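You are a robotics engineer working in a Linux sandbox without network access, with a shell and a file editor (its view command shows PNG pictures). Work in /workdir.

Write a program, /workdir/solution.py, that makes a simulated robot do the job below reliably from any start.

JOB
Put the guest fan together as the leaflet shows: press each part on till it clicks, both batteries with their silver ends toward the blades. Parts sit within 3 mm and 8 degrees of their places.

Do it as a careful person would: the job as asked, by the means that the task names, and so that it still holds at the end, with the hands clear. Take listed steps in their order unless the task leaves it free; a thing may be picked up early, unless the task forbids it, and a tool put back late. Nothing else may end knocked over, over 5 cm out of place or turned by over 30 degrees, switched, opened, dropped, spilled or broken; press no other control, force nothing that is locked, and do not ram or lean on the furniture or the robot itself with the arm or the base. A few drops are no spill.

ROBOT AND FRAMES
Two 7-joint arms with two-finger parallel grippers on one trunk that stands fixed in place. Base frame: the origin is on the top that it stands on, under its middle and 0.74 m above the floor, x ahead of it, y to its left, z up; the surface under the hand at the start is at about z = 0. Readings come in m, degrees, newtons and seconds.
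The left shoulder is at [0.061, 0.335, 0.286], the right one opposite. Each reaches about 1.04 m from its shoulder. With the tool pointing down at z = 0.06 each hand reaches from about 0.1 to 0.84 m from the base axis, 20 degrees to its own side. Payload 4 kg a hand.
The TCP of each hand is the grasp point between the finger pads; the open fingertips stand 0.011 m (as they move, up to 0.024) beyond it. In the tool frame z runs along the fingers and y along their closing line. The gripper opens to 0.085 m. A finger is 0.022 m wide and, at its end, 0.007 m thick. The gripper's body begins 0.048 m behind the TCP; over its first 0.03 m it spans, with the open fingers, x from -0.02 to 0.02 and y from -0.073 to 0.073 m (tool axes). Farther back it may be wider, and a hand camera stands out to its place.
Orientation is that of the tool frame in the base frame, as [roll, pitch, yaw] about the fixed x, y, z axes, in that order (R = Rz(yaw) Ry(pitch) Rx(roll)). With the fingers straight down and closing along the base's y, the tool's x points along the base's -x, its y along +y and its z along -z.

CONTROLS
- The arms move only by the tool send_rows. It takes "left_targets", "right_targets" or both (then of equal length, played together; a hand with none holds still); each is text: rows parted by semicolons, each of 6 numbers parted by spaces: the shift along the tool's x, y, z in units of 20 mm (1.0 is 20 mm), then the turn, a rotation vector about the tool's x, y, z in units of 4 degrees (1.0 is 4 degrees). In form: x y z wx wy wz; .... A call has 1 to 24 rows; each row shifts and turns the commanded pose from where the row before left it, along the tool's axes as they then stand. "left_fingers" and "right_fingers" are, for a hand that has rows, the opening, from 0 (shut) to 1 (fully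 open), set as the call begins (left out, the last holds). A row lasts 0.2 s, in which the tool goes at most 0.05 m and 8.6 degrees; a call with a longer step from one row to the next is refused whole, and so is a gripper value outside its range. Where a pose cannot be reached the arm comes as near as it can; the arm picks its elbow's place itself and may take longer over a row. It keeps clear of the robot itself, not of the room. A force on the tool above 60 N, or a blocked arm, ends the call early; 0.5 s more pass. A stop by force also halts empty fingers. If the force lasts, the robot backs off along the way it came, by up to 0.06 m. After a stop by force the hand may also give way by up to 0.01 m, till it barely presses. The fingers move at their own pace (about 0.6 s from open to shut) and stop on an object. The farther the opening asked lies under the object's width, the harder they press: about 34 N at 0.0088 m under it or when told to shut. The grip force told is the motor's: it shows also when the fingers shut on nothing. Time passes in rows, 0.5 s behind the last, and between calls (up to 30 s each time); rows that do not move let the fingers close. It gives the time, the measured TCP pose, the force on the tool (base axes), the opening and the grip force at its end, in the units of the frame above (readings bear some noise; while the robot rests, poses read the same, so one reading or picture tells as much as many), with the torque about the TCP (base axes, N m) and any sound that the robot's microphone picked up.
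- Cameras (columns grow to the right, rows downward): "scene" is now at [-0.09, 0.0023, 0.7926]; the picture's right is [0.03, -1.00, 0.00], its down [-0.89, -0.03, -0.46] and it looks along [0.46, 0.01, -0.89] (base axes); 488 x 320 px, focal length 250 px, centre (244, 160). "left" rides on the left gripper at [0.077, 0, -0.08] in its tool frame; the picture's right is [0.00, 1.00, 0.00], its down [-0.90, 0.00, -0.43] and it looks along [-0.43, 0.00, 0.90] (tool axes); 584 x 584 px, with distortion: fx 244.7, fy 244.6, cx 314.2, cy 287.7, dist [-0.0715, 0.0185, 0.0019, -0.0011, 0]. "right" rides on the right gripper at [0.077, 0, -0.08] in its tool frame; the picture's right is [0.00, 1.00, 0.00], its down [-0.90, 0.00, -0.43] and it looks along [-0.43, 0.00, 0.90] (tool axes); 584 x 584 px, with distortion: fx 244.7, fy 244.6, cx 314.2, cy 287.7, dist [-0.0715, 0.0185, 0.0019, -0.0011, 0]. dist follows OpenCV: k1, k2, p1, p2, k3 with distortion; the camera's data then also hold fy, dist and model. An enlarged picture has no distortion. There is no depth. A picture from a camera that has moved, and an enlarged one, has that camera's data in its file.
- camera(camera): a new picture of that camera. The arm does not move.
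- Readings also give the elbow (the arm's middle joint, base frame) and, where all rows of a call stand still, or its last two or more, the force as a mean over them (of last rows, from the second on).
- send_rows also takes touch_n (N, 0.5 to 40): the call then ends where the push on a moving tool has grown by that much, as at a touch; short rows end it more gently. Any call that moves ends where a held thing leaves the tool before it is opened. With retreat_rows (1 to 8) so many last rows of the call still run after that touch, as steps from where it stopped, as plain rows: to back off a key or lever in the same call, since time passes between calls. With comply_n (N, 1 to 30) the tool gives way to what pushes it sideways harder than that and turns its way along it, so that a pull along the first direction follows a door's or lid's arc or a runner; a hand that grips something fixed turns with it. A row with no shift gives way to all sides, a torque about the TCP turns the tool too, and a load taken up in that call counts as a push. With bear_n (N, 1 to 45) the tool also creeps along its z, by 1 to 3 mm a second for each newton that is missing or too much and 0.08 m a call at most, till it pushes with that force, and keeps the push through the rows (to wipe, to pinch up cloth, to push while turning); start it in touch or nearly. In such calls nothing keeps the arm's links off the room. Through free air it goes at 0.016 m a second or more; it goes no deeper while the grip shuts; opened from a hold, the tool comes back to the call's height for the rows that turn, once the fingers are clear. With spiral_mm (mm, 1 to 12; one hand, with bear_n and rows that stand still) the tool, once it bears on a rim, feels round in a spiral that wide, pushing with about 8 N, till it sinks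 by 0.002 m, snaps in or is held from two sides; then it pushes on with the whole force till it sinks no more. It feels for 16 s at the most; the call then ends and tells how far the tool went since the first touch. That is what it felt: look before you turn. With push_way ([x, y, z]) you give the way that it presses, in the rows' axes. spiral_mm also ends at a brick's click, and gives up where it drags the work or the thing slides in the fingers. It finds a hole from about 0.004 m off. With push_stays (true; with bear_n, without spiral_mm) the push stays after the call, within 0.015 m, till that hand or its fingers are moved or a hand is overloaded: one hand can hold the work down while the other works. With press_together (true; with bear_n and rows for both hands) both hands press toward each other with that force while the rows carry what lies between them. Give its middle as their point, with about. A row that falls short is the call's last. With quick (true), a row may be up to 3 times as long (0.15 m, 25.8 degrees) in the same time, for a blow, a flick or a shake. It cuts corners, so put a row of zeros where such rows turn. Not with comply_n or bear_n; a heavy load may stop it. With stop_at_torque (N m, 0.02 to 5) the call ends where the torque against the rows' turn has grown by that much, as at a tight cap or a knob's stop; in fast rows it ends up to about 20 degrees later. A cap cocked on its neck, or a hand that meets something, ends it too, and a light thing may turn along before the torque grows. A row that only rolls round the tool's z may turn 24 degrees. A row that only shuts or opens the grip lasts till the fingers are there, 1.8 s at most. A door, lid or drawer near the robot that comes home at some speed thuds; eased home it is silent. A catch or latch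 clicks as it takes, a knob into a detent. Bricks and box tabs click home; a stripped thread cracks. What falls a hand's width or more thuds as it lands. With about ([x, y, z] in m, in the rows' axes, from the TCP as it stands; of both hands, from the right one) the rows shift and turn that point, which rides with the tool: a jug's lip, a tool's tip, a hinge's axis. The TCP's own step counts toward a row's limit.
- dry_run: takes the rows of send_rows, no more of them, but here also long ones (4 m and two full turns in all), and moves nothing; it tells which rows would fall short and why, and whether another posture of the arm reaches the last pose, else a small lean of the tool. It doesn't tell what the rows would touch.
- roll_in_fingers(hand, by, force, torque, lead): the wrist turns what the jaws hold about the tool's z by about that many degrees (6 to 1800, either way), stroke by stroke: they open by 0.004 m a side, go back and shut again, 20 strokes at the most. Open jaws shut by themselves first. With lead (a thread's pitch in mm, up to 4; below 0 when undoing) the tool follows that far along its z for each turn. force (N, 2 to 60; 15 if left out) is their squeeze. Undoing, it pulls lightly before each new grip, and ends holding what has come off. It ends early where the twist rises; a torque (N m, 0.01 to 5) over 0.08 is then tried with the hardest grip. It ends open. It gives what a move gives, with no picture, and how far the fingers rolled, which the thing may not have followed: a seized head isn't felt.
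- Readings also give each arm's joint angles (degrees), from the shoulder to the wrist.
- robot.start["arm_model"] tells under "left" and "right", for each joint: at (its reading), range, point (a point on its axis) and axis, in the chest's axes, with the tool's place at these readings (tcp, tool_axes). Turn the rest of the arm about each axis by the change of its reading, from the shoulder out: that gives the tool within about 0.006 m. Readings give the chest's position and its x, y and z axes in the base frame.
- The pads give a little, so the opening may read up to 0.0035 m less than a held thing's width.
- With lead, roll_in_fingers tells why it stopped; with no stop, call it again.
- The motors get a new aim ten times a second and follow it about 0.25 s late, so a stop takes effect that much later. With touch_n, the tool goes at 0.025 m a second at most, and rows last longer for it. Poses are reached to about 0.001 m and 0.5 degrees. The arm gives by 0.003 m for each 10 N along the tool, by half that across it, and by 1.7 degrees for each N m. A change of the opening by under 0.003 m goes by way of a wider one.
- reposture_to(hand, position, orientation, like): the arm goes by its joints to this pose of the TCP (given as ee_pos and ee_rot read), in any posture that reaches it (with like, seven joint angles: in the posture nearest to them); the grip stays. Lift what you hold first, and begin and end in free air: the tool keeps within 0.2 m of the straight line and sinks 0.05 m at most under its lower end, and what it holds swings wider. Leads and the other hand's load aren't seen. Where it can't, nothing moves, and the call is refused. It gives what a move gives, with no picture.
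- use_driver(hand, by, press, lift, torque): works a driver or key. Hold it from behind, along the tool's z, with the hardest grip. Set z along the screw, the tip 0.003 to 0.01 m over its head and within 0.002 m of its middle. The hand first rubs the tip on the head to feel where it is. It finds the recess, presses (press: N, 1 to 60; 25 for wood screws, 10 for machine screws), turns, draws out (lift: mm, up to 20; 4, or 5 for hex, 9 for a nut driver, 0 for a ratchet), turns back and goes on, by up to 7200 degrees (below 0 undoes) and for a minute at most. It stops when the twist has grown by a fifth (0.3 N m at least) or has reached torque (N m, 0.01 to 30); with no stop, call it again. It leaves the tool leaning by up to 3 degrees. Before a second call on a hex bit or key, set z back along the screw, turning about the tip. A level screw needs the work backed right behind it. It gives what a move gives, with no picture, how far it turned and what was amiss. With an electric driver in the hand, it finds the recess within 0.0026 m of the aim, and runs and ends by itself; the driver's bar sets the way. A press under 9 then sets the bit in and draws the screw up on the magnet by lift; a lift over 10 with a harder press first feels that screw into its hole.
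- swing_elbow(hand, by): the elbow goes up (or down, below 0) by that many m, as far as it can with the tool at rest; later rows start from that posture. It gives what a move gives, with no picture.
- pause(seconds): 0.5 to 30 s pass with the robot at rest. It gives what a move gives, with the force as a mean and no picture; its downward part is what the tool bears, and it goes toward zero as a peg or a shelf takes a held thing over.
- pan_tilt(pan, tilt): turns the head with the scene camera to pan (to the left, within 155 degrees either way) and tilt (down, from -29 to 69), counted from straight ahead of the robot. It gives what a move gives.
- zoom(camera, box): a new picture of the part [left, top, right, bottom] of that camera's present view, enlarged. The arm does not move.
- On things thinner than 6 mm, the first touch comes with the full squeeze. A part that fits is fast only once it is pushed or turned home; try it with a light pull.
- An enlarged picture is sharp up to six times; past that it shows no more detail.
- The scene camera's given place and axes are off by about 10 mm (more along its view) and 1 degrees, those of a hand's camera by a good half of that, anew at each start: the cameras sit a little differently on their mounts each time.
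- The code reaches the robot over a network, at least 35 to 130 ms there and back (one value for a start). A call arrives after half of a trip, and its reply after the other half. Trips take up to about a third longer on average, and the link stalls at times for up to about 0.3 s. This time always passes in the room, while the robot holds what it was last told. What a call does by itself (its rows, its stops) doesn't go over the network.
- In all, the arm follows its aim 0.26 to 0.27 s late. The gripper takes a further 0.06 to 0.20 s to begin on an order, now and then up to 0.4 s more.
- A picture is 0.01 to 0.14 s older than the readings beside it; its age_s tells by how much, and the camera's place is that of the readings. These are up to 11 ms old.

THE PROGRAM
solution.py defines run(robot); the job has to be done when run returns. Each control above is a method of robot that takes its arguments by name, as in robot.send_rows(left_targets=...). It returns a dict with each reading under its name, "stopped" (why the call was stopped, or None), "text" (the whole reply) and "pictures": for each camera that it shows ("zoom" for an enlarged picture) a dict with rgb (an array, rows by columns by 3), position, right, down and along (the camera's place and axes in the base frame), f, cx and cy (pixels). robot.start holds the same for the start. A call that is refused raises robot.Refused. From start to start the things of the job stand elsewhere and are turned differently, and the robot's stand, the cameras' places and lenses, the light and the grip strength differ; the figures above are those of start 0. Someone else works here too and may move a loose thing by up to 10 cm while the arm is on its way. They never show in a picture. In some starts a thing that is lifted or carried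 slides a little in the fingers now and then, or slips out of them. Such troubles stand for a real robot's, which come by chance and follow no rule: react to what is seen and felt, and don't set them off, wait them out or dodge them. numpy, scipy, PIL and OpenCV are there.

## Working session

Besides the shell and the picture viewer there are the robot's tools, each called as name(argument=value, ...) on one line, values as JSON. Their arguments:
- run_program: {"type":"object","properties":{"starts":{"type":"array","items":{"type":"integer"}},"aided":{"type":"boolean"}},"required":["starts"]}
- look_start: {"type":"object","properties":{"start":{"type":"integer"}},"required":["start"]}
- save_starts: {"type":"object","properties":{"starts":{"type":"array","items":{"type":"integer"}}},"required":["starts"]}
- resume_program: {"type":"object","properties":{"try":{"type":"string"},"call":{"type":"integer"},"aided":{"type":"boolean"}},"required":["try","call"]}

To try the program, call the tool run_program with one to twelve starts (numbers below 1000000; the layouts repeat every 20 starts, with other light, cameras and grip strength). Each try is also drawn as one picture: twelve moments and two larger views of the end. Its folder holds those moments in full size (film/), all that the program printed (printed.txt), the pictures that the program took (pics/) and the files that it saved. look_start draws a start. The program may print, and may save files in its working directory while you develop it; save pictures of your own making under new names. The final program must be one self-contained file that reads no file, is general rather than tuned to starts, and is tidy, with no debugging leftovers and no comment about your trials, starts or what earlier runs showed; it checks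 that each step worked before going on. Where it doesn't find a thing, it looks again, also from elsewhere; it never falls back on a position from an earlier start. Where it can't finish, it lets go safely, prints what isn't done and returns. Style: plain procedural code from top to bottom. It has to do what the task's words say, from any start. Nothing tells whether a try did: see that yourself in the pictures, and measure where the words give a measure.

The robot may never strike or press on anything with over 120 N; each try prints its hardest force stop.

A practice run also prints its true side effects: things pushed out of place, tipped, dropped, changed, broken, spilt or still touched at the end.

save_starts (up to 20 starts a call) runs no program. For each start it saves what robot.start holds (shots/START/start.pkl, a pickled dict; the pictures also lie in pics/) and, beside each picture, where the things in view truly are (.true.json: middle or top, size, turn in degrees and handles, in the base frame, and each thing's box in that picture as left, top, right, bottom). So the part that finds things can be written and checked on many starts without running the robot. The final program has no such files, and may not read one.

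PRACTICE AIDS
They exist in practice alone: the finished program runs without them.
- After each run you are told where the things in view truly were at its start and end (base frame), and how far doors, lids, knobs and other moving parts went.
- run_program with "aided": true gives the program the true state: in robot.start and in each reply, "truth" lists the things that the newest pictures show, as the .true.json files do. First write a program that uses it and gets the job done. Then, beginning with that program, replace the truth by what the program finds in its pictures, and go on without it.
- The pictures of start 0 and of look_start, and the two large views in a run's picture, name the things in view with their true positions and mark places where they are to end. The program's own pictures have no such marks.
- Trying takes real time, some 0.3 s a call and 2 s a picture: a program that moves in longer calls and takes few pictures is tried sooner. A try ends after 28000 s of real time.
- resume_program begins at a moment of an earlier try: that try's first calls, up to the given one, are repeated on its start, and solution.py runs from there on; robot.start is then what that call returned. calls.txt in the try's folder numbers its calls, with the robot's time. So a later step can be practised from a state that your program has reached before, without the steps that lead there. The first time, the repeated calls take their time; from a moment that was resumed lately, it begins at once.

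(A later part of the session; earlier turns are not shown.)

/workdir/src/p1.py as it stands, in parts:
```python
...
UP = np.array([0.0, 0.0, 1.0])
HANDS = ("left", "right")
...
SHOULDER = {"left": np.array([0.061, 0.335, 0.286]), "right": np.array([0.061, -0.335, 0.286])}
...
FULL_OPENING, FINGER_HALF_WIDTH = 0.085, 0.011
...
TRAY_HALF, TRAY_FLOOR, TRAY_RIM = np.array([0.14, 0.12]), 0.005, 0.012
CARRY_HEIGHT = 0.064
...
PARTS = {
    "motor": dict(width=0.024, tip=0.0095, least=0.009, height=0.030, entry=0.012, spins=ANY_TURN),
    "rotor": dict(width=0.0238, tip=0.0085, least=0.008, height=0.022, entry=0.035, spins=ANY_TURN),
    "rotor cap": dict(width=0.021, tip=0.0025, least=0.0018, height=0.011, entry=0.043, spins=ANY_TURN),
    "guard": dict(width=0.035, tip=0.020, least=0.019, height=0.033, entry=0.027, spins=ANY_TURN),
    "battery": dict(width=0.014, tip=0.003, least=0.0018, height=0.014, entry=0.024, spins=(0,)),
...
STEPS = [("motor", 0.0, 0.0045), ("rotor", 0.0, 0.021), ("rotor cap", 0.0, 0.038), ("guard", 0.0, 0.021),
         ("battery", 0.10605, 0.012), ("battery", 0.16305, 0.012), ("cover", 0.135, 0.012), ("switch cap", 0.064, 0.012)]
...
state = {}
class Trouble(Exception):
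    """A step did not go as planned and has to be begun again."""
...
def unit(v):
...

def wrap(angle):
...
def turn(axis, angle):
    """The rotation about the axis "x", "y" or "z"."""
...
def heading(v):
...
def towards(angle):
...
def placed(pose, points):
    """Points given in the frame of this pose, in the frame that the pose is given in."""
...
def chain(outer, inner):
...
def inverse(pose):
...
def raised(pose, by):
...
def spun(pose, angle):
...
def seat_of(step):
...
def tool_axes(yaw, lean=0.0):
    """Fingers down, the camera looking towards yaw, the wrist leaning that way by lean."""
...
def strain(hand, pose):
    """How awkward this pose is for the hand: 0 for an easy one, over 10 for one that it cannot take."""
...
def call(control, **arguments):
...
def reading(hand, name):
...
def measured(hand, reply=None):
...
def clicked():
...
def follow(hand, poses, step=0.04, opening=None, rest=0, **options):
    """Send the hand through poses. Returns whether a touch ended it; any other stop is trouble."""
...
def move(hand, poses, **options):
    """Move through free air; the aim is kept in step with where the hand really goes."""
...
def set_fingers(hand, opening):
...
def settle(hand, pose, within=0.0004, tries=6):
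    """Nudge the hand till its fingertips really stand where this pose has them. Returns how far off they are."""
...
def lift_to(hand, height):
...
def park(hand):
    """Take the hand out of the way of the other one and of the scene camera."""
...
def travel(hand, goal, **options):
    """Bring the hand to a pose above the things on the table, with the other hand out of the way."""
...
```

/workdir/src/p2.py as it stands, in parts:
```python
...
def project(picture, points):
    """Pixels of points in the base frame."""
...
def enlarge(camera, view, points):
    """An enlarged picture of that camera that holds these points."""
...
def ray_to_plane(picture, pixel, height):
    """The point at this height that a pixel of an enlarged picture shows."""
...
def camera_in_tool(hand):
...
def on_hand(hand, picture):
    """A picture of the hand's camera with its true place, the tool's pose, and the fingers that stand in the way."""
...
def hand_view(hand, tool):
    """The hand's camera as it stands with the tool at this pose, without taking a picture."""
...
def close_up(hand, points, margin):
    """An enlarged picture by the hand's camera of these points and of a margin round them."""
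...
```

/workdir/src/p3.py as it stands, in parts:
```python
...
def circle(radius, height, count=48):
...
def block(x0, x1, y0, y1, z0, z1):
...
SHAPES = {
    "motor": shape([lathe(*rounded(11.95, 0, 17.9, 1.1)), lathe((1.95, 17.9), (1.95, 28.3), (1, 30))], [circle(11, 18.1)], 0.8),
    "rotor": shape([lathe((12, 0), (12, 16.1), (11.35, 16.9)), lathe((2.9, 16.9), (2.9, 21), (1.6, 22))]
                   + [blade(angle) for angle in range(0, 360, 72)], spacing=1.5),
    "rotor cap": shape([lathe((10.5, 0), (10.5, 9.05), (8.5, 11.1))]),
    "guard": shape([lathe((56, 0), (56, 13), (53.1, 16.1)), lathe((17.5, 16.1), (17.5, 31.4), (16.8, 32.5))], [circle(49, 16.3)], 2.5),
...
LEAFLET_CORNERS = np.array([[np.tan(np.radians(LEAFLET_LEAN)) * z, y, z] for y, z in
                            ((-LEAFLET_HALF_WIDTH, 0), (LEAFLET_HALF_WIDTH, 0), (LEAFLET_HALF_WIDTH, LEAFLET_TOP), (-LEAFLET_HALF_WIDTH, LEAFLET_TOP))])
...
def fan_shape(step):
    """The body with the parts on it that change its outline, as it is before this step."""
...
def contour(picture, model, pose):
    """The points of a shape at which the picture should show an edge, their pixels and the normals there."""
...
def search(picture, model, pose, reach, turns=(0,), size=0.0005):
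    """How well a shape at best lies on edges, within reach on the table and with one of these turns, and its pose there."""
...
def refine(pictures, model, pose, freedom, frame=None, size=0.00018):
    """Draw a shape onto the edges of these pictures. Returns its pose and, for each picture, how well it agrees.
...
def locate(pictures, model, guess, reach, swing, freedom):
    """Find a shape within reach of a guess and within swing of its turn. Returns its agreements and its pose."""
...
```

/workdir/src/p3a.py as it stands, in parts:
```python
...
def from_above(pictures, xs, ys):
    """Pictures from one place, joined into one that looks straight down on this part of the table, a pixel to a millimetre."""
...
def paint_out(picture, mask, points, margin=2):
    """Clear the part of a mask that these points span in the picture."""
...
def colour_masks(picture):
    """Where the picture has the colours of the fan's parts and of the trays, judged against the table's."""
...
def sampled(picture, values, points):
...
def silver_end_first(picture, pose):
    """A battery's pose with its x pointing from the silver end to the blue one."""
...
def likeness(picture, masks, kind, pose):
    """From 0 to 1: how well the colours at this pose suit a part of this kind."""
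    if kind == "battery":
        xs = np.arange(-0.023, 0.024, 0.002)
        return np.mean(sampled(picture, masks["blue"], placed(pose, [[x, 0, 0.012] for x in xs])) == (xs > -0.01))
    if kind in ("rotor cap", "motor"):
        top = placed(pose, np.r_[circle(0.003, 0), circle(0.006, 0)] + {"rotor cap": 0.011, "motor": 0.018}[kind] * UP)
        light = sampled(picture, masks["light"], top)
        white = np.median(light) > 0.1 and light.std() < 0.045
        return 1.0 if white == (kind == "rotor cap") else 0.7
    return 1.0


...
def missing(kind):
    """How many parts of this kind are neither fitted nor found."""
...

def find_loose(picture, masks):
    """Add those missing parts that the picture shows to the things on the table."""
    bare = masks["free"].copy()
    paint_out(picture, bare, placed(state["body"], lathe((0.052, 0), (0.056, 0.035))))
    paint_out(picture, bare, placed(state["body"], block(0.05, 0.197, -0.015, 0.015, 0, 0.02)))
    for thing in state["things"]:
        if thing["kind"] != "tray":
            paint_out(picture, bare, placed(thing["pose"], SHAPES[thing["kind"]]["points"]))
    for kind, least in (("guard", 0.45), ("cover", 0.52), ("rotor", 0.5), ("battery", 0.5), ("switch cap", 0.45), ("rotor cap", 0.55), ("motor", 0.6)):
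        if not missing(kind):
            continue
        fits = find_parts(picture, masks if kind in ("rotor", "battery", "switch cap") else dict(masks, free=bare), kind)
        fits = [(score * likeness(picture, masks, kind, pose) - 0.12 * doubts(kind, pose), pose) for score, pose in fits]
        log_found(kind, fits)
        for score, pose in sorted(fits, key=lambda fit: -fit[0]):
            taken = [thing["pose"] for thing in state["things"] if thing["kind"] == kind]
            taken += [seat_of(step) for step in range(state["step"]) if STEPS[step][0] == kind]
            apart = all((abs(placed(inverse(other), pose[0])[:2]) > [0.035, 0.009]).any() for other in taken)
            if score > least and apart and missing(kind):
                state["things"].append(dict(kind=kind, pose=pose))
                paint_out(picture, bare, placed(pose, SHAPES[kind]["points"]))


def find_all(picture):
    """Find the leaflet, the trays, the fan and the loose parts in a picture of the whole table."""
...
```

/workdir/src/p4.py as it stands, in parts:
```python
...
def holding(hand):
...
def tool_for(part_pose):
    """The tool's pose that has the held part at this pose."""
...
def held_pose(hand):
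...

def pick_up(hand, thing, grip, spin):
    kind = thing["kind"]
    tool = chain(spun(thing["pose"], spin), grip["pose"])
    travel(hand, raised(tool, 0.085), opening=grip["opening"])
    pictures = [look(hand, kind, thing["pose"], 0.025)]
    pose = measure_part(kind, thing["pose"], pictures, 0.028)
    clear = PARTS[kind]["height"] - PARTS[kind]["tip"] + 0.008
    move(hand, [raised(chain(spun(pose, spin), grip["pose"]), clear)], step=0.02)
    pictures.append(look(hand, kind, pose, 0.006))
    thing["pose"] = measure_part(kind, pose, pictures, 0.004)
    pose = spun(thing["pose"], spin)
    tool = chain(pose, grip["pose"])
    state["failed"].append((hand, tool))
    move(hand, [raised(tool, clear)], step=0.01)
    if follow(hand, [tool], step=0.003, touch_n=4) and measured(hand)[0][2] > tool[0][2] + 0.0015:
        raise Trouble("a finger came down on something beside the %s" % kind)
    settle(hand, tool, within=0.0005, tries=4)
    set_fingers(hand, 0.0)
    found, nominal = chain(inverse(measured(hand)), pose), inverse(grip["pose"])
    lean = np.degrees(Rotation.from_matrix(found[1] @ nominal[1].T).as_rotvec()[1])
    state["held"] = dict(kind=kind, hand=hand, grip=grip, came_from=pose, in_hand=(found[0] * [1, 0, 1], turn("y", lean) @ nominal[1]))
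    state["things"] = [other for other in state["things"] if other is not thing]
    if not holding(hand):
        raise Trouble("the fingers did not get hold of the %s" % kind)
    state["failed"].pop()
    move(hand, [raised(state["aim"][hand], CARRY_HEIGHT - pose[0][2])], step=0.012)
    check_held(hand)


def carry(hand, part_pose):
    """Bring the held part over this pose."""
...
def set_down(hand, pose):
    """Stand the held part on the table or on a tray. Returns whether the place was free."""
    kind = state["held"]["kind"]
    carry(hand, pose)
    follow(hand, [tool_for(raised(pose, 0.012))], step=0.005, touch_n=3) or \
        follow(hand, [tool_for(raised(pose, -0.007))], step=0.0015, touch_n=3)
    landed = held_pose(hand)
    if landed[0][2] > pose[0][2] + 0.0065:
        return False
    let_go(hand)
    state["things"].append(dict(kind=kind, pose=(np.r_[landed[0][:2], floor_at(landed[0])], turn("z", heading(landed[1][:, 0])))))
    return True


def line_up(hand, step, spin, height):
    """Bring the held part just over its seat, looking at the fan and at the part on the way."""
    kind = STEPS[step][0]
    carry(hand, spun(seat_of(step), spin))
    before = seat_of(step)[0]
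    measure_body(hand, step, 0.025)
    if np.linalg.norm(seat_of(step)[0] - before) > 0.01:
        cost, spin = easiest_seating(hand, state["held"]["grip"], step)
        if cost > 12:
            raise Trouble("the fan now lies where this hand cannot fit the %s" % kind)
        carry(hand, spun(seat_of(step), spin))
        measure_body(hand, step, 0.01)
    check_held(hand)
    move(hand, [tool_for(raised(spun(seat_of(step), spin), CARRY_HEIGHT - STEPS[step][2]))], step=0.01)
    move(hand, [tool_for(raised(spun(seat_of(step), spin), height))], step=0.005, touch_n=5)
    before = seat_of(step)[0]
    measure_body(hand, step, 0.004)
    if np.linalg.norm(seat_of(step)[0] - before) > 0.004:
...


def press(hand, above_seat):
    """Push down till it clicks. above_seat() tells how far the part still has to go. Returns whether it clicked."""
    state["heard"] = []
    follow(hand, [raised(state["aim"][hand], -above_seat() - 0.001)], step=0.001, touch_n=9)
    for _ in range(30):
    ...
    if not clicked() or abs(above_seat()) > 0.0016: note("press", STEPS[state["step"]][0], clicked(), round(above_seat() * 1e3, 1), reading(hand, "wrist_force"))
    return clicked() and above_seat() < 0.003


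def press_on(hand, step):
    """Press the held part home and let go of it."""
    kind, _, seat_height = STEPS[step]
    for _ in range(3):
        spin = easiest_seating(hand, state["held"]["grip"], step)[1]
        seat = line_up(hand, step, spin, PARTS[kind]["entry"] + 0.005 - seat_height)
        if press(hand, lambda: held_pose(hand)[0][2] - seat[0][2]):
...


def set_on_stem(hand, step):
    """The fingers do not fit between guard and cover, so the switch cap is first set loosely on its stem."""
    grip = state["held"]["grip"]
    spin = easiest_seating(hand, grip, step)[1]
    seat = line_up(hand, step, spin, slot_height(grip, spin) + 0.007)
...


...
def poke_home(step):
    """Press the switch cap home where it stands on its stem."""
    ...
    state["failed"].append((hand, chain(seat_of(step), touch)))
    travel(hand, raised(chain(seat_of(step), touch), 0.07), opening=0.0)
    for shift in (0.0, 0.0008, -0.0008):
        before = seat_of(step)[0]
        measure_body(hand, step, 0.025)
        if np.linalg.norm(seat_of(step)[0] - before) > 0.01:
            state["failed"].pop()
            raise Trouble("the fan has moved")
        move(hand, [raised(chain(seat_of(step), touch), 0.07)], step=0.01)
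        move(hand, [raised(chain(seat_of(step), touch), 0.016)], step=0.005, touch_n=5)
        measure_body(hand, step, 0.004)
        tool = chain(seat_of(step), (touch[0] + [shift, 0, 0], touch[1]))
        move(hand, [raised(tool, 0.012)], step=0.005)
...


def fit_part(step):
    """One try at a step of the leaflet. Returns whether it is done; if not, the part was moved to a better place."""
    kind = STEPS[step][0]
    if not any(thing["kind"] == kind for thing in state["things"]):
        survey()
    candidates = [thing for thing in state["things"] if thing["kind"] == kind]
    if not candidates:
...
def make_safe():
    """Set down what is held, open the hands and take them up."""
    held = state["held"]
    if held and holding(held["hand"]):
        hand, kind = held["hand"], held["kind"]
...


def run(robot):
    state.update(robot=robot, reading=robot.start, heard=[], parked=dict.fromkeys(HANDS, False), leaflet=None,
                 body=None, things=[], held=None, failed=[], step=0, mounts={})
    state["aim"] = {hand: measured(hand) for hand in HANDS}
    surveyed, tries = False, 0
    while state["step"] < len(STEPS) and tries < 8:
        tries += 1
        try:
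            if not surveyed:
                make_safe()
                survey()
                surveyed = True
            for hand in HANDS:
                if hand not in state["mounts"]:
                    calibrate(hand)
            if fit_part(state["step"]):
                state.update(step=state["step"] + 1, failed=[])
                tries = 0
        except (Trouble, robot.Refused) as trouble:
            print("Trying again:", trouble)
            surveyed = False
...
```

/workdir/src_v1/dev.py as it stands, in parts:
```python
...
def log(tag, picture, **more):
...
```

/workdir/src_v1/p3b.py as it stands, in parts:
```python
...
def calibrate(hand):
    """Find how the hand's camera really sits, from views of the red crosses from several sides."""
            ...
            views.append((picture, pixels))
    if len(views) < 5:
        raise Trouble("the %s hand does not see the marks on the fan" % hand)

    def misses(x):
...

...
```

```bash
cd /workdir && python - <<'E'
s=open('src/p3a.py').read()
s=s.replace('''        return np.mean(sampled(picture, masks["blue"], placed(pose, [[x, 0, 0.012] for x in xs])) == (xs > -0.01))
''','''        blue = np.mean(sampled(picture, masks["blue"], placed(pose, [[x, 0, 0.012] for x in xs])) == (xs > -0.01))
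        shine = sampled(picture, masks["light"], placed(pose, circle(0.0045, 0.012) - [0.018, 0, 0])).std()
        return blue * np.interp(shine, [0.1, 0.25], [0.75, 1.0])
''')
open('src/p3a.py','w').write(s)
E
python tsv4.py battery | cut -c1-60 | paste - - 
cat > src/p3c.py <<'E'


# ---------------------------------------------------------------- measuring from close by

def tilt_of(pose):
    return float(np.degrees(np.arccos(np.clip(pose[1][2, 2], -1, 1))))


def look(hand, kind, pose, margin):
    picture = close_up(hand, placed(pose, SHAPES[kind]["points"][::7]), margin)
    log("part", picture, kind=kind, guess=pose, hand=hand, margin=margin)
    return picture


def measure_part(kind, guess, pictures, reach):
    """A loose part's pose, within reach of the guess. It may stand on the table or on a tray, or lean on a rim."""
    model, swing = SHAPES[kind], {"rotor": 5, "battery": 8, "cover": 4}.get(kind, 0) * (1.0 if len(pictures) == 1 else 0.3)
    level = turn("z", heading(guess[1][:, 0]))
    fits = []
    for height in (0.0, TRAY_FLOOR):
        start = (ray_to_plane(pictures[0], project(pictures[0], guess[0]), height), level)
        fits.append(locate(pictures, model, start, reach, swing, [0.002, 0.002, 0.0003, 0, 0, swing / 2]))
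    agreement, pose = max(fits, key=lambda fit: sum(fit[0]))
    leaning = [guess] if tilt_of(guess) > 1 else []
    if kind in ("cover", "battery", "rotor", "guard") and len(pictures) == 1:
        leaning += [(np.r_[pose[0][:2], 0.007], pose[1] @ turn(axis, angle)) for axis in "xy"[kind == "battery":] for angle in (-8, 8)]
    for start in leaning:
        fit = locate(pictures, model, start, 0.006, swing / 3, [0.002, 0.002, 0.003, 4 * (kind != "battery"), 4, swing / 2])
        if np.mean(fit[0]) > np.mean(agreement) + 0.025 and tilt_of(fit[1]) > 2.5:
            agreement, pose = fit
    log_fit(kind, agreement, pose)
    if agreement[-1] < (0.42 if len(pictures) == 1 else 0.3):
        state["mistaken"].append((kind, guess[0]))
        raise Trouble("the %s is not where it was" % kind)
    if kind == "battery" and silver_end_first(pictures[-1], pose)[1][:, 0] @ pose[1][:, 0] < 0:
        raise Trouble("the battery lies the other way round")
    return pose


def held_model_pose(tool):
    """Where the held part's shape lies with the tool at this pose."""
    return spun(chain(tool, state["held"]["in_hand"]), -state["held"]["spin"])


def past_held(picture):
    """The picture with the held part among the things that stand in the way."""
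    if state["held"]:
        picture["in_front"].append((held_model_pose(picture["tool"]), SHAPES[state["held"]["kind"]]["planes"]))
    return picture


def viewpoint(hand, tool):
    """A pose near this one, and turned like it, from which the hand's camera sees the most of the fan."""
    model, choices = fan_shape(state["step"]), []
    seat = np.array([STEPS[state["step"]][1], 0, 0])
    camera_side = unit(tool[1][:, 0] * [1, 1, 0])
    for back in (0.0, 0.04, 0.08, 0.12):
        for across in (0.0, 0.05, -0.05, 0.09, -0.09):
            pose = (tool[0] - back * camera_side + across * np.cross(UP, camera_side), tool[1])
            seen = contour(past_held(hand_view(hand, pose)), model, state["body"])[0]
            choices.append((np.exp(-np.linalg.norm(seen - seat, axis=1) / 0.15).sum(), strain(hand, pose) + 8 * np.hypot(back, across), pose))
    most = max(choice[0] for choice in choices) + 1
    return min(choices, key=lambda choice: choice[1] - 15 * choice[0] / most)[2]


def measure_body(hand, tool):
    """Look at the fan from near this pose of the hand and find just where it lies."""
    travel(hand, viewpoint(hand, tool), rest=2)
    model = fan_shape(state["step"])
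    picture = past_held(close_up(hand, placed(state["body"], model["points"][::20]), 0.02))
    log("body", picture, hand=hand)
    agreement, pose = locate([picture], model, state["body"], 0.03, 5, [0.002, 0.002, 0, 0, 0, 1])
    log_fit("body", agreement, pose)
    if agreement[0] < 0.33:
        state["mistaken"].append(("body", state["body"][0]))
        raise Trouble("the fan is not where it was")
    state["body"] = pose


def check_held(hand):
    """Make sure that the part still sits in the fingers as it did, and measure just how."""
    held = state["held"]
    kind, model = held["kind"], SHAPES[held["kind"]]
    if not holding(hand):
        raise Trouble("the %s is no longer held" % kind)
    picture = close_up(hand, placed(held_model_pose(measured(hand)), model["points"][::7]), 0.01)
    tool = picture["tool"]
    expected, pads = held_model_pose(tool), (placed(tool, [0, 0, 0.018]), tool[1])
    log("held", picture, kind=kind, guess=expected, hand=hand)
    freedom = [0.001, 0.0005, 0.0005, 0.5, 2, 1.5 * (kind == "rotor")]
    pose, agreement = refine([picture], model, expected, freedom, pads)
    other = refine([picture], model, search(picture, model, expected, 0.012)[1], freedom, pads)
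    log_held(kind, agreement, pose, other, expected, tool)
    if agreement[0] < max(0.25, other[1][0] - 0.1) or np.linalg.norm(pose[0] - expected[0]) > 0.0025:
        raise Trouble("the %s has slid in the fingers" % kind)
    held["in_hand"] = chain(inverse(tool), spun(pose, held["spin"]))
E
cat > src/p3d.py <<'E'


# ---------------------------------------------------------------- surveying the table

def patch_from_above(camera, view, xs, ys):
    """A part of the table seen from above, joined from an enlarged picture for each cell of this grid."""
    cells = [block(x0 - 0.015, x1 + 0.015, y0 - 0.015, y1 + 0.015, 0, 0.01) for x0, x1 in zip(xs, xs[1:]) for y0, y1 in zip(ys, ys[1:])]
    tiles = [enlarge(camera, view, cell) for cell in cells]
    if camera in HANDS:
        tiles = [on_hand(camera, tile) for tile in tiles]
    picture = from_above(tiles, (xs[0] - 0.02, xs[-1] + 0.02), (ys[0] - 0.02, ys[-1] + 0.02))
    log("top", picture)
    return picture


def pose_over(point, distance):
    """The hand and its easiest pose for having this point before its camera."""
    choices = []
    for hand in HANDS:
        for spin in range(-90, 91, 30):
            for lean in (0, 12, 25):
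                R = tool_axes(heading(point - SHOULDER[hand]) + 180 + spin, lean)
                camera = chain((np.zeros(3), R), camera_in_tool(hand))
                pose = (point - camera[0] - distance * camera[1][:, 2], R)
                choices.append((strain(hand, pose) + abs(spin) / 60 + (25 - lean) / 25 + np.linalg.norm(point - SHOULDER[hand]), hand, pose))
    return min(choices, key=lambda choice: choice[0])[1:]


def survey():
    """Find all that lies on the table with the scene camera, and correct that by a hand's look at the fan."""
    for hand in HANDS:
        park(hand)
    call("pan_tilt", pan=0, tilt=62)
    view = call("camera", camera="scene")["pictures"]["scene"]
    find_all(patch_from_above("scene", view, np.linspace(0.04, 0.65, 4), np.linspace(-0.62, 0.62, 5)))
    from_afar = state["body"]
    if len(state["mounts"]) == len(HANDS):
        measure_body(*pose_over(placed(from_afar, [0.07, 0, 0]), 0.24))
    for hand in HANDS:
        if hand not in state["mounts"]:
            calibrate(hand)
    error = chain(state["body"], inverse(from_afar))
    for thing in state["things"]:
        thing["pose"] = chain(error, thing["pose"])
    if state["leaflet"] is not None:
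        state["leaflet"] = chain(error, state["leaflet"])
    log_survey()


def look_round(kind):
    """Look for a part with the hands' cameras, patch by patch, first where it was last."""
    patches = [np.array([x, y, 0.0]) for x in (0.2, 0.43) for y in (-0.36, 0.0, 0.36)]
    for middle in sorted(patches, key=lambda patch: np.linalg.norm(patch - state["last_place"])):
        if any(thing["kind"] == kind for thing in state["things"]):
            return
        hand, pose = pose_over(middle, 0.33)
        travel(hand, pose, opening=FULL_OPENING, rest=2)
        xs, ys = (middle[axis] + np.array([-0.19, 0, 0.19]) for axis in (0, 1))
        picture = patch_from_above(hand, hand_view(hand, measured(hand)), xs, ys)
        masks = colour_masks(picture)
        if state["leaflet"] is not None:
            paint_out(picture, masks["free"], placed(state["leaflet"], LEAFLET_CORNERS * [1, 1, 1] * [0.6, 1, 0.6]), 8)
        find_loose(picture, masks, [kind])
E
python - <<'E'
s=open('/workdir/src/p3a.py').read()
s=s.replace("def find_loose(picture, masks):\n    \"\"\"Add those missing parts that the picture shows","def find_loose(picture, masks, kinds):\n    \"\"\"Add those missing parts of these kinds that the picture shows")
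s=s.replace("        if not missing(kind):\n            continue","        if kind not in kinds or not missing(kind):\n            continue")
s=s.replace("    find_loose(picture, masks)\n","    find_loose(picture, masks, PARTS)\n")
open('/workdir/src/p3a.py','w').write(s)
s=open('/workdir/src/p3d.py').read()
s=s.replace("LEAFLET_CORNERS * [1, 1, 1] * [0.6, 1, 0.6]","LEAFLET_CORNERS * [0.6, 1, 0.6]")
open('/workdir/src/p3d.py','w').write(s)
s=open('/workdir/src/p3b.py').read()
s=s.replace('''    if len(views) < 5:
''','''    if len(views) < 5:
        state["mistaken"].append(("body", state["body"][0]))
''')
open('/workdir/src/p3b.py','w').write(s)

s=open('/workdir/src/p4.py').read()
s=s.replace('''    travel(hand, raised(tool, 0.085), opening=grip["opening"])
    pictures = [look(hand, kind, thing["pose"], 0.025)]''','''    state["last_place"] = thing["pose"][0]
    travel(hand, raised(tool, 0.085), opening=grip["opening"], rest=2)
    pictures = [look(hand, kind, thing["pose"], 0.025)]''')
s=s.replace('''    move(hand, [raised(chain(spun(pose, spin), grip["pose"]), clear)], step=0.02)
''','''    move(hand, [raised(chain(spun(pose, spin), grip["pose"]), clear)], step=0.02, rest=2)
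''')
s=s.replace('''    state["held"] = dict(kind=kind, hand=hand, grip=grip, came_from=pose, in_hand=(found[0] * [1, 0, 1], turn("y", lean) @ nominal[1]))
''','''    in_hand = (found[0] * [1, 0, 1], turn("y", lean) @ nominal[1])
    state.update(held=dict(kind=kind, hand=hand, grip=grip, spin=spin, came_from=pose, in_hand=in_hand), heard=[])
''')
s=s.replace('''CARRY_HEIGHT - pose[0][2])], step=0.012)
    check_held(hand)''','''CARRY_HEIGHT - pose[0][2])], step=0.012, rest=2)
    check_held(hand)''')
a=s.index("def line_up(");b=s.index("def press(")
s=s[:a]+'''def line_up(hand, step, spin, height):
    """Bring the held part this high over its seat, looking at the fan and at the part on the way."""
    lift_to(hand, measured(hand)[0][2] + CARRY_HEIGHT - held_pose(hand)[0][2] - 0.002)
    measure_body(hand, tool_for(raised(spun(seat_of(step), spin), CARRY_HEIGHT - STEPS[step][2])))
    seat = spun(seat_of(step), spin)
    state["last_place"] = seat[0]
    carry(hand, seat)
    move(hand, [tool_for(raised(seat, height))], step=0.005, touch_n=5, rest=2)
    check_held(hand)
    move(hand, [tool_for(raised(seat, height))], step=0.005)
    settle(hand, tool_for(raised(seat, height)))
    return seat


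'''+s[b:]
s=s.replace('''    state["heard"] = []
    follow(hand, [raised(state["aim"][hand], -above_seat()''','''    follow(hand, [raised(state["aim"][hand], -above_seat()''')
s=s.replace("    return clicked() and above_seat() < 0.003\n","    return clicked()\n")
a=s.index("    travel(hand, raised(chain(seat_of(step), touch), 0.07), opening=0.0)");b=s.index("        tool = chain(seat_of(step), (touch[0] + [shift")
s=s[:a]+'''    for shift in (0.0, 0.0008, -0.0008):
        set_fingers(hand, 0.0)
        measure_body(hand, raised(chain(seat_of(step), touch), 0.07))
        move(hand, [raised(chain(seat_of(step), touch), 0.07)])
        move(hand, [raised(chain(seat_of(step), touch), 0.016)], step=0.005, touch_n=5)
        state["heard"] = []
'''+s[b:]
s=s.replace('''    if not any(thing["kind"] == kind for thing in state["things"]):
        survey()
    candidates''','''    if not any(thing["kind"] == kind for thing in state["things"]) and not just_surveyed:
        survey()
    look_round(kind)
    candidates''').replace("def fit_part(step):","def fit_part(step, just_surveyed):")
s=s.replace('''        set_on_stem(hand, step)
        poke_home(step)
''','''        set_on_stem(hand, step)
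        if not clicked():
            poke_home(step)
''')
s=s.replace('''    pick_up(hand, thing, grip, spin)
    if kind == "switch cap":''','''    if cost > 40:
        state["mistaken"].append((kind, thing["pose"][0]))
        raise Trouble("the %s is out of reach" % kind)
    pick_up(hand, thing, grip, spin)
    if kind == "switch cap":''')
s=s.replace("    if held and holding(held[\"hand\"]):","    if held and holding(held[\"hand\"]) and not clicked():")
a=s.index("def run(robot):");b=s.index("    for _ in range(3):\n        try:\n            make_safe()")
s=s[:a]+'''def run(robot):
    state.update(robot=robot, reading=robot.start, heard=[], parked=dict.fromkeys(HANDS, False), leaflet=None, body=None,
                 things=[], held=None, failed=[], mistaken=[], last_place=np.zeros(3), step=0, mounts={})
    state["aim"] = {hand: measured(hand) for hand in HANDS}
    lost_track, tries = True, 0
    while state["step"] < len(STEPS) and tries < 10:
        tries += 1
        try:
            if lost_track:
                make_safe()
                survey()
            done = fit_part(state["step"], lost_track)
            lost_track = False
        except (Trouble, robot.Refused) as trouble:
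            print("Trying again:", trouble)
            done, lost_track = bool(state["held"]) and clicked(), True
        if done:
            state.update(step=state["step"] + 1, failed=[], mistaken=[])
            tries = 0
'''+s[b:]
open('/workdir/src/p4.py','w').write(s)
E
cat > src/dev2.py <<'E'


NAMES = {"fan motor": "motor", "five-blade rotor": "rotor", "rotor cap": "rotor cap", "fan guard": "guard", "blue battery": "battery",
         "battery cover": "cover", "switch cap": "switch cap", "fan body": "body"}
DIARY = open("diary.txt", "w")
def diary(*a):
    print("%.0f" % state["reading"]["t"], state["step"], *a, file=DIARY, flush=True)
def truth_near(kind, p):
    out = []
    for t in state.get("truth") or []:
        if NAMES.get(t["name"]) != kind: continue
        u = towards(t["yaw"]); q = np.r_[t["centre"][:2], t["foot_top_z"][0]] - {"body": 0.0725, "rotor": 0.003}.get(kind, 0) * u
        out.append((np.linalg.norm(q - p), q, t))
    return min(out, key=lambda o: o[0])[1:] if out else (None, None)
def versus(kind, pose, axes=np.eye(3)):
    q, t = truth_near(kind, pose[0])
    return "" if t is None else "T%s yaw%.0f tilt%d" % ((axes.T @ (q - pose[0]) * 1e3).round(1), wrap(t["yaw"] - heading(pose[1][:, 0])), t["tilt"])
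def log_found(kind, fits):
    diary("found", kind, [(round(a, 2), (q[0][:2] * 1e3).round().astype(int).tolist()) for a, q in sorted(fits, key=lambda f: -f[0])[:4]])
def log_fit(kind, agreement, pose):
    diary("fit", kind, np.round(agreement, 2), (pose[0] * 1e3).round(1), "yaw%.1f tilt%.1f" % (heading(pose[1][:, 0]), tilt_of(pose)), versus(kind, pose, pose[1] if kind == "body" else np.eye(3)))
def log_held(kind, agreement, pose, other, expected, tool):
    d = lambda q: np.r_[tool[1].T @ (q[0] - expected[0]) * 1e3, np.degrees(Rotation.from_matrix(tool[1].T @ q[1] @ expected[1].T @ tool[1]).as_rotvec())[1]].round(1)
    diary("held", kind, "%.2f" % agreement[0], d(pose), "other %.2f" % other[1][0], d(other[0]), versus(kind, expected, tool[1]), "w%.1f" % (reading(state["held"]["hand"], "gripper_width") * 1e3))
def log_survey():
    diary("survey", (state["body"][0] * 1e3).round(), [(t["kind"], (t["pose"][0] * 1e3).round().astype(int).tolist()) for t in state["things"]])
_note, _print, _press = note, print, press
def note(*a):
    diary(*a)
def print(*a, **k):
    if "file" not in k: diary(*a); a = ("%.0f/%d" % (state["reading"]["t"], state["step"]),) + a
    _print(*a, **k)
def press(hand, above_seat):
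    r = _press(hand, above_seat); diary("pressed", r, "%.1f" % (above_seat() * 1e3), reading(hand, "wrist_force")); return r
E
cat > mk.sh <<'E'
#!/bin/bash
cd /workdir
cat src/p1.py src/p2.py src/p3.py src/p3a.py src/p3c.py src/p3b.py src/p3d.py src/p4.py src/dev.py src/dev2.py > solution.py
(cd /tmp && PYTHONPATH=/workdir PYTHONDONTWRITEBYTECODE=1 python -c "import solution")
E
./mk.sh; python -m pyflakes solution.py 2>/dev/null | head
```

```text
40/0  dir[-1, 5][41, 66, 36, 73] | by 66*3 73*0 (0)	40/5  dir[0][37, 69, 53, 73] | by 69*0 (53)
45/0  dir[-1, -1][68, 52, 73, 42] | by 68*4 73*3 (0)	47/0  dir[0, 0][79, 37, 45, 72] | by 79*2 72*1 (0)
47/2  dir[1, 1][78, 36, 45, 71] | by 78*3 71*1 (0)	49/0  dir[1, 0][82, 50, 76, 22] | by 82*1 76*0 (0)
49/4  dir[2, 1][82, 50, 71, 24] | by 82*5 71*2 (0)	49/4  dir[2, 0][60, 70, 81, 51] | by 70*11 81*3 (0)
49/4  dir[1, 1][60, 70, 82, 51] | by 70*9 82*4 (0)	51/0  dir[-1, 0][44, 80, 77, 46] | by 80*3 77*0 (0)
51/2  dir[0, 1][43, 78, 76, 46] | by 78*0 76*1 (0)	52/0  dir[1, 0][37, 82, 77, 43] | by 82*3 77*2 (0)
52/6 	61/0  dir[-1, 4][34, 67, 39, 72] | by 67*5 72*6 (0)
63/0  dir[0, 1][46, 69, 76, 43] | by 69*3 76*1 (0)	64/0  dir[-3, 5][69, 37, 42, 62] | by 69*10 62*4 (37)
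66/0  dir[1, 4][37, 61, 43, 63] | by 61*1 63*1 (0)	68/0  dir[-1, -1][84, 53, 37, 73] | by 84*2 73*1 (0)
70/0  dir[0, 0][63, 74, 48, 81] | by 74*4 81*3 (0)	73/0  dir[1, 1][81, 54, 44, 66] | by 81*2 66*2 (0)
74/0  dir[0, 0][70, 46, 23, 81] | by 70*0 81*1 (0)	75/0  dir[1, 1][78, 38, 41, 75] | by 78*3 75*3 (0)
76/0  dir[1, 0][41, 76, 78, 47] | by 76*3 78*5 (0)	77/0  dir[-1, -2][74, 40, 45, 72] | by 74*4 72*7 (0)
78/0  dir[-2, 1][40, 67, 43, 78] | by 67*1 78*1 (0)	42/0  dir[-1, -1][43, 73, 70, 41] | by 73*2 70*2 (0)Traceback (most recent call last):
  File "<string>", line 1, in <module>
    import solution
  File "/workdir/solution.py", line 7, in <module>
    import cv2
ModuleNotFoundError: No module named 'cv2'
```

```bash
cd /workdir && sed -i 's#PYTHONPATH=/workdir#PYTHONPATH=/workdir:$PYTHONPATH#' mk.sh && python - <<'E'
s=open('/workdir/src/p4.py').read()
s=s.replace('''    state.update(held=dict(kind=kind, hand=hand, grip=grip, spin=spin, came_from=pose, in_hand=in_hand), heard=[])
''','''    state["held"] = dict(kind=kind, step=state["step"], hand=hand, grip=grip, spin=spin, came_from=pose, in_hand=in_hand)
''')
s=s.replace('''        state["heard"] = []
''','')
s=s.replace('''holding(held["hand"]) and not clicked():''','''held["step"] == state["step"] and holding(held["hand"]):''')
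s=s.replace('''            done = fit_part(state["step"], lost_track)
''','''            fit_part(state["step"], lost_track)
''')
s=s.replace('''            done, lost_track = bool(state["held"]) and clicked(), True
        if done:
            state.update(step=state["step"] + 1, failed=[], mistaken=[])
''','''            lost_track = True
        if clicked():
            state.update(step=state["step"] + 1, heard=[], failed=[], mistaken=[])
''')
s=s.replace('''Returns whether it is done; if not, the part was moved to a better place."""''','''It ends with a click, or with the part moved to a better place."""''')
s=s.replace('''        poke_home(step)
        return True
''','''        poke_home(step)
        return
''').replace('''% kind)
            return False
''','''% kind)
            return
''').replace('''        press_on(hand, step)
    return True
''','''        press_on(hand, step)
''')
open('/workdir/src/p4.py','w').write(s)
E
./mk.sh; sed -n '/^def fit_part/,$p' src/p4.py
```

```text
def fit_part(step, just_surveyed):
    """One try at a step of the leaflet. It ends with a click, or with the part moved to a better place."""
    kind = STEPS[step][0]
    if not any(thing["kind"] == kind for thing in state["things"]) and not just_surveyed:
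        survey()
    look_round(kind)
    candidates = [thing for thing in state["things"] if thing["kind"] == kind]
    if not candidates:
        raise Trouble("the %s is nowhere to be seen" % kind)
    if kind == "switch cap" and any(np.linalg.norm((thing["pose"][0] - seat_of(step)[0])[:2]) < 0.009 for thing in candidates):
        poke_home(step)
        return
    picks = [(best_pick(thing, grips_for(kind), step), thing) for thing in candidates]
    (cost, hand, grip, spin), thing = min(picks, key=lambda pick: pick[0][0])
    if cost > 4: note("plan", kind, round(cost, 1), hand, grip["name"][1:4], spin)
    if cost > 8:
        spare = best_pick(thing, grips_for(kind) + spare_grips_for(kind))
        if spare[0] + 5 < cost:
            _, hand, grip, spin = spare
            note("relay", round(spare[0], 1), hand, grip["name"][1:], spin)
            pick_up(hand, thing, grip, spin)
            if not set_down(hand, best_stopover(hand, kind, grip, step, thing["pose"][0])):
                raise Trouble("the place for the %s is not free" % kind)
            return
    if cost > 40:
        state["mistaken"].append((kind, thing["pose"][0]))
        raise Trouble("the %s is out of reach" % kind)
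    pick_up(hand, thing, grip, spin)
    if kind == "switch cap":
        set_on_stem(hand, step)
        if not clicked():
            poke_home(step)
    else:
        press_on(hand, step)


def make_safe():
    """Set down what is held, open the hands and take them up."""
    held = state["held"]
    if held and held["step"] == state["step"] and holding(held["hand"]):
        hand, kind = held["hand"], held["kind"]
        spots = free_spots(kind, held["came_from"][0])
        for pose in [held["came_from"]] + [(spot, held["came_from"][1]) for spot in spots[:30:10]]:
            if set_down(hand, pose):
                break
    if state["held"]:
        let_go(state["held"]["hand"])
    for hand in HANDS:
        if state["aim"][hand][0][2] < 0.08:
            follow(hand, [raised(state["aim"][hand], 0.012)], step=0.005)
            set_fingers(hand, reading(hand, "gripper_width") + 0.012 * (reading(hand, "gripper_width") > 0.005))
        park(hand)


def run(robot):
    state.update(robot=robot, reading=robot.start, heard=[], parked=dict.fromkeys(HANDS, False), leaflet=None, body=None,
                 things=[], held=None, failed=[], mistaken=[], last_place=np.zeros(3), step=0, mounts={})
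    state["aim"] = {hand: measured(hand) for hand in HANDS}
    lost_track, tries = True, 0
    while state["step"] < len(STEPS) and tries < 10:
        tries += 1
        try:
            if lost_track:
                make_safe()
                survey()
            fit_part(state["step"], lost_track)
            lost_track = False
        except (Trouble, robot.Refused) as trouble:
            print("Trying again:", trouble)
            lost_track = True
        if clicked():
            state.update(step=state["step"] + 1, heard=[], failed=[], mistaken=[])
            tries = 0
    for _ in range(3):
        try:
            make_safe()
            break
        except (Trouble, robot.Refused) as trouble:
            print("While taking the hands away:", trouble)
    missing = [kind for kind, _, _ in STEPS[state["step"]:]]
    print("Not fitted: " + ", ".join(missing) if missing else "The fan is put together.")
```

run_program(starts=[80], aided=true)

```text
start 80: the program ran to its end; ended at 543 s after 376 calls; force stops 0; side effects: none; picture: runs/025_start80/film.png
truly, at the start (base frame, m): fan body middle [0.274, 0.043, 0.013], turned -12.0 degrees; fan motor middle [0.2, 0.162, 0.015], turned -36.0 degrees; five-blade rotor middle [0.301, 0.343, 0.016], turned -105.0 degrees; rotor cap middle [0.451, 0.094, 0.006], turned 92.0 degrees; fan guard middle [0.436, 0.305, 0.021], turned -90.0 degrees; blue battery middle [0.36, -0.285, 0.012], turned -111.0 degrees; blue battery middle [0.466, -0.041, 0.007], turned -99.0 degrees; battery cover middle [0.31, -0.097, 0.009], turned -30.0 degrees; switch cap middle [0.46, -0.112, 0.006], turned 24.0 degrees; guest fan leaflet middle [0.626, -0.012, 0.133], turned -91.0 degrees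; fan head tray middle [0.371, 0.295, 0.006], turned -90.0 degrees; fan handle tray middle [0.335, -0.306, 0.006], turned -92.0 degrees
truly, at the end (base frame, m): fan body middle [0.273, 0.04, 0.013], turned -12.0 degrees; fan motor middle [0.202, 0.055, 0.019], turned -48.0 degrees; five-blade rotor middle [0.201, 0.052, 0.032], turned -125.0 degrees; rotor cap middle [0.202, 0.055, 0.044], turned 65.0 degrees; fan guard middle [0.202, 0.055, 0.037], turned -163.0 degrees; blue battery middle [0.306, 0.032, 0.019], turned -12.0 degrees; battery cover middle [0.334, 0.027, 0.021], turned -12.0 degrees; switch cap middle [0.265, 0.041, 0.018], turned 120.0 degrees
122/1 Trying again: the rotor is not where it was
543/8 The fan is put together.
```

```bash
cd /workdir && cut -c1-170 runs/025_start80/diary.txt | grep -v found
```

```text
80 0 survey [203.  57.   0.] [('tray', [329, -299, 0]), ('tray', [371, 295, 0]), ('guard', [436, 305, 5]), ('cover', [309, -97, 0]), ('rotor', [303, 346, 5]), ('battery',
84 0 fit motor [0.76] [200. 161.  -0.] yaw0.3 tilt0.0 T[0. 1. 0.] yaw-36 tilt0
85 0 fit motor [0.76 0.67] [199.9 161.   -0. ] yaw0.3 tilt0.0 T[0.1 1.  0. ] yaw-36 tilt0
95 0 held motor 0.52 [-0.1 -0.4 -0.   0.5] other 0.53 [-0.3 -0.5  0.   0.4] T[ 0.2 -1.4 -0.4] yaw-36 tilt1 w23.6
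97 0 fit body [0.77] [202.4  57.3   0. ] yaw-11.9 tilt0.0 T[ 0.5  0.9 -0. ] yaw-0 tilt0
103 0 held motor 0.54 [ 0.  -0.   0.  -0.1] other 0.54 [ 0.  -0.   0.  -0.1] T[ 0.3 -1.1 -0.1] yaw-36 tilt1 w23.6
109 0 pressed True -0.5 [0.2, -1.1, 7.2]
119 1 fit rotor [0.75] [301.7 345.4   5. ] yaw38.0 tilt0.0 T[0.  0.5 0. ] yaw-143 tilt0
122 1 fit rotor [0.25 0.13] [298.3 348.2   5. ] yaw35.2 tilt0.0 T[ -0.9 -88.5   0. ] yaw-152 tilt0
122 1 Trying again: the rotor is not where it was
148 1 fit body [0.86] [202.7  56.3   0. ] yaw-11.7 tilt0.0 T[ 0.2  0.8 -0. ] yaw-0 tilt0
148 1 survey [203.  56.   0.] [('tray', [329, -299, 0]), ('tray', [371, 294, 0]), ('guard', [436, 305, 5]), ('cover', [309, -97, 0]), ('rotor', [297, 260, 5]), ('battery'
165 1 fit rotor [0.72] [296.6 259.6   5. ] yaw26.1 tilt0.0 T[0.7 0.1 0. ] yaw-143 tilt0
168 1 fit rotor [0.72 0.54] [296.6 259.6   5. ] yaw26.2 tilt0.0 T[ 0.8  0.1 -0. ] yaw-143 tilt0
179 1 held rotor 0.61 [-0.1 -0.4 -0.   0.8] other 0.61 [-0.  -0.5 -0.1  0.8] T[ 0.1 -0.8  0.4] yaw-143 tilt0 w23.7
182 1 fit body [0.76] [202.7  56.8   0. ] yaw-11.7 tilt0.0 T[ 0.4  0.4 -0. ] yaw-0 tilt0
186 1 held rotor 0.61 [-0.  -0.1 -0.  -0.1] other 0.61 [ 0.1 -0.1 -0.1 -0.2] T[ 0.6 -0.6  0.7] yaw-143 tilt1 w23.7
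198 1 pressed True 0.3 [-0.3, -1.6, 7.5]
207 2 fit rotor cap [0.8] [450.5  93.6  -0. ] yaw0.3 tilt0.0 T[0.5 0.4 0. ] yaw92 tilt0
209 2 fit rotor cap [0.75 0.77] [450.5  93.5   0. ] yaw0.3 tilt0.0 T[ 0.5  0.5 -0. ] yaw92 tilt0
218 2 held rotor cap 0.79 [-0.1 -0.4 -0.   0.2] other 0.79 [-0.1 -0.4 -0.   0.3] T[ 1.  -1.   0.2] yaw93 tilt1 w20.8
222 2 fit body [0.73] [202.8  56.    0. ] yaw-11.6 tilt0.0 T[ 0.1  1.1 -0. ] yaw-0 tilt0
226 2 held rotor cap 0.80 [ 0.1 -0.  -0.   0.2] other 0.80 [ 0.1 -0.  -0.   0.2] T[ 0.8 -0.6 -0.8] yaw93 tilt1 w20.8
237 2 pressed True 0.0 [-0.8, -1.5, 9.2]
256 3 fit guard [0.82] [435.9 304.5   4.8] yaw0.3 tilt0.0 T[0.1 0.5 0.2] yaw-90 tilt0
258 3 fit guard [0.78 0.66] [435.9 304.4   4.8] yaw0.3 tilt0.0 T[0.1 0.6 0.2] yaw-90 tilt0
269 3 held guard 0.75 [ 0.1 -0.4  0.4 -0.3] other 0.75 [ 0.1 -0.4  0.4 -0.4] T[ 0.1 -1.   0. ] yaw-91 tilt0 w34.7
272 3 fit body [0.83] [203.4  55.    0. ] yaw-11.4 tilt0.0 T[ 0.5 -0.1 -0. ] yaw0 tilt0
277 3 held guard 0.77 [ 0.  -0.   0.1  0. ] other 0.77 [ 0.  -0.   0.1  0. ] T[-0.8 -0.4  0.4] yaw-90 tilt0 w34.7
284 3 pressed True -0.3 [-1.3, 0.5, 8.6]
293 4 fit battery [0.69] [465.6 -42.5  -0. ] yaw-98.9 tilt0.0 T[0.4 1.5 0. ] yaw-0 tilt0
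296 4 fit battery [0.57 0.75] [ 4.653e+02 -4.250e+01 -1.000e-01] yaw-99.0 tilt0.0 T[0.7 1.5 0.1] yaw0 tilt0
303 4 held battery 0.55 [-0.1 -0.2  0.   0.4] other 0.62 [-0.2 -0.8  0.   0.3] T[-1.2 -1.3  0.5] yaw0 tilt2 w13.4
307 4 fit body [0.83] [203.6  54.6   0. ] yaw-11.2 tilt0.0 T[ 0.2  0.2 -0. ] yaw0 tilt0
313 4 held battery 0.60 [0.  0.  0.1 0.3] other 0.60 [0.  0.  0.1 0.3] T[ 0.3 -0.7  0.2] yaw0 tilt3 w13.4
324 4 pressed True -0.7 [0.2, 1.9, 7.3]
333 5 fit battery [0.74] [ 359.4 -287.     4.9] yaw-111.8 tilt7.3 T[0.6 2.  0.1] yaw1 tilt0
336 5 fit battery [0.7  0.76] [ 359.8 -286.1    4.9] yaw-111.4 tilt0.0 T[0.2 1.1 0.1] yaw0 tilt0
346 5 held battery 0.63 [-0.3 -0.5  0.   0.1] other 0.61 [-0.2 -0.5  0.   0.2] T[-1.5 -0.8 -0.1] yaw-0 tilt1 w13.8
351 5 fit body [0.78] [202.5  54.3   0. ] yaw-11.3 tilt0.0 T[ 0.2  0.6 -0. ] yaw0 tilt0
356 5 held battery 0.68 [-0.2 -0.1  0.1  0.1] other 0.68 [-0.2 -0.1  0.1  0.1] T[ 0.  -1.1  0.2] yaw0 tilt1 w13.8
368 5 pressed True -0.7 [0.4, 0.3, 6.7]
376 6 fit cover [0.81] [ 3.093e+02 -9.810e+01 -1.000e-01] yaw149.9 tilt0.0 T[0.7 1.1 0.1] yaw-180 tilt0
379 6 fit cover [0.78 0.75] [ 3.092e+02 -9.820e+01 -1.000e-01] yaw149.9 tilt0.0 T[0.8 1.2 0.1] yaw-180 tilt0
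386 6 held cover 0.78 [-0.  -0.4 -0.1 -0.6] other 0.79 [-0.  -0.4 -0.1 -0.6] T[-0.1 -1.6 -0.3] yaw-180 tilt0 w28.9
391 6 fit body [0.73] [201.6  54.5   0. ] yaw-11.8 tilt0.0 T[ 0.4  0.6 -0. ] yaw-0 tilt0
396 6 held cover 0.74 [ 0.1 -0.  -0.4 -0.9] other 0.68 [ 1.3 -0.  -0.1 -0.3] T[ 1.  -0.9  1.1] yaw180 tilt1 w28.9
413 6 press cover False 8.1 [-1.2, 0.6, 14.2]
413 6 pressed False 8.1 [-1.2, 0.6, 14.2]
418 6 fit body [0.73] [201.5  54.4   0. ] yaw-11.8 tilt0.0 T[ 0.4  0.8 -0. ] yaw-0 tilt0
423 6 held cover 0.77 [-0.2  0.  -0.2 -1.1] other 0.77 [-0.2  0.  -0.2 -1.1] T[-0.1 -1.3  1.7] yaw180 tilt1 w28.9
442 6 pressed True 0.4 [-1.4, 0.2, 7.6]
451 7 fit switch cap [0.93] [ 459.4 -112.8   -0. ] yaw0.3 tilt0.0 T[0.6 0.8 0. ] yaw24 tilt0
453 7 fit switch cap [0.92 0.72] [ 459.4 -112.8   -0. ] yaw0.3 tilt0.0 T[0.6 0.8 0. ] yaw24 tilt0
463 7 held switch cap 0.74 [-0.3 -0.4 -0.  -0.5] other 0.76 [-0.2 -0.6 -0.  -0.4] T[-1.3 -1.1 -0.5] yaw24 tilt1 w13.7
468 7 fit body [0.65] [202.3  54.1   0. ] yaw-12.0 tilt0.0 T[-0.4  0.9 -0. ] yaw-0 tilt0
475 7 held switch cap 0.59 [-0.1 -0.1 -0.1 -0.4] other 0.60 [-0.  -0.3 -0.  -0.3] T[ 0.5 -1.  -0.3] yaw24 tilt1 w13.7
487 7 poke 0.9 right [ 0.5  -0.   -0.87]
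507 7 fit body [0.68] [202.5  54.2   0. ] yaw-12.5 tilt0.0 T[-0.6  0.7 -0. ] yaw1 tilt0
530 7 pressed True -0.2 [-0.7, -1.5, 15.2]
543 8 The fan is put together.
```

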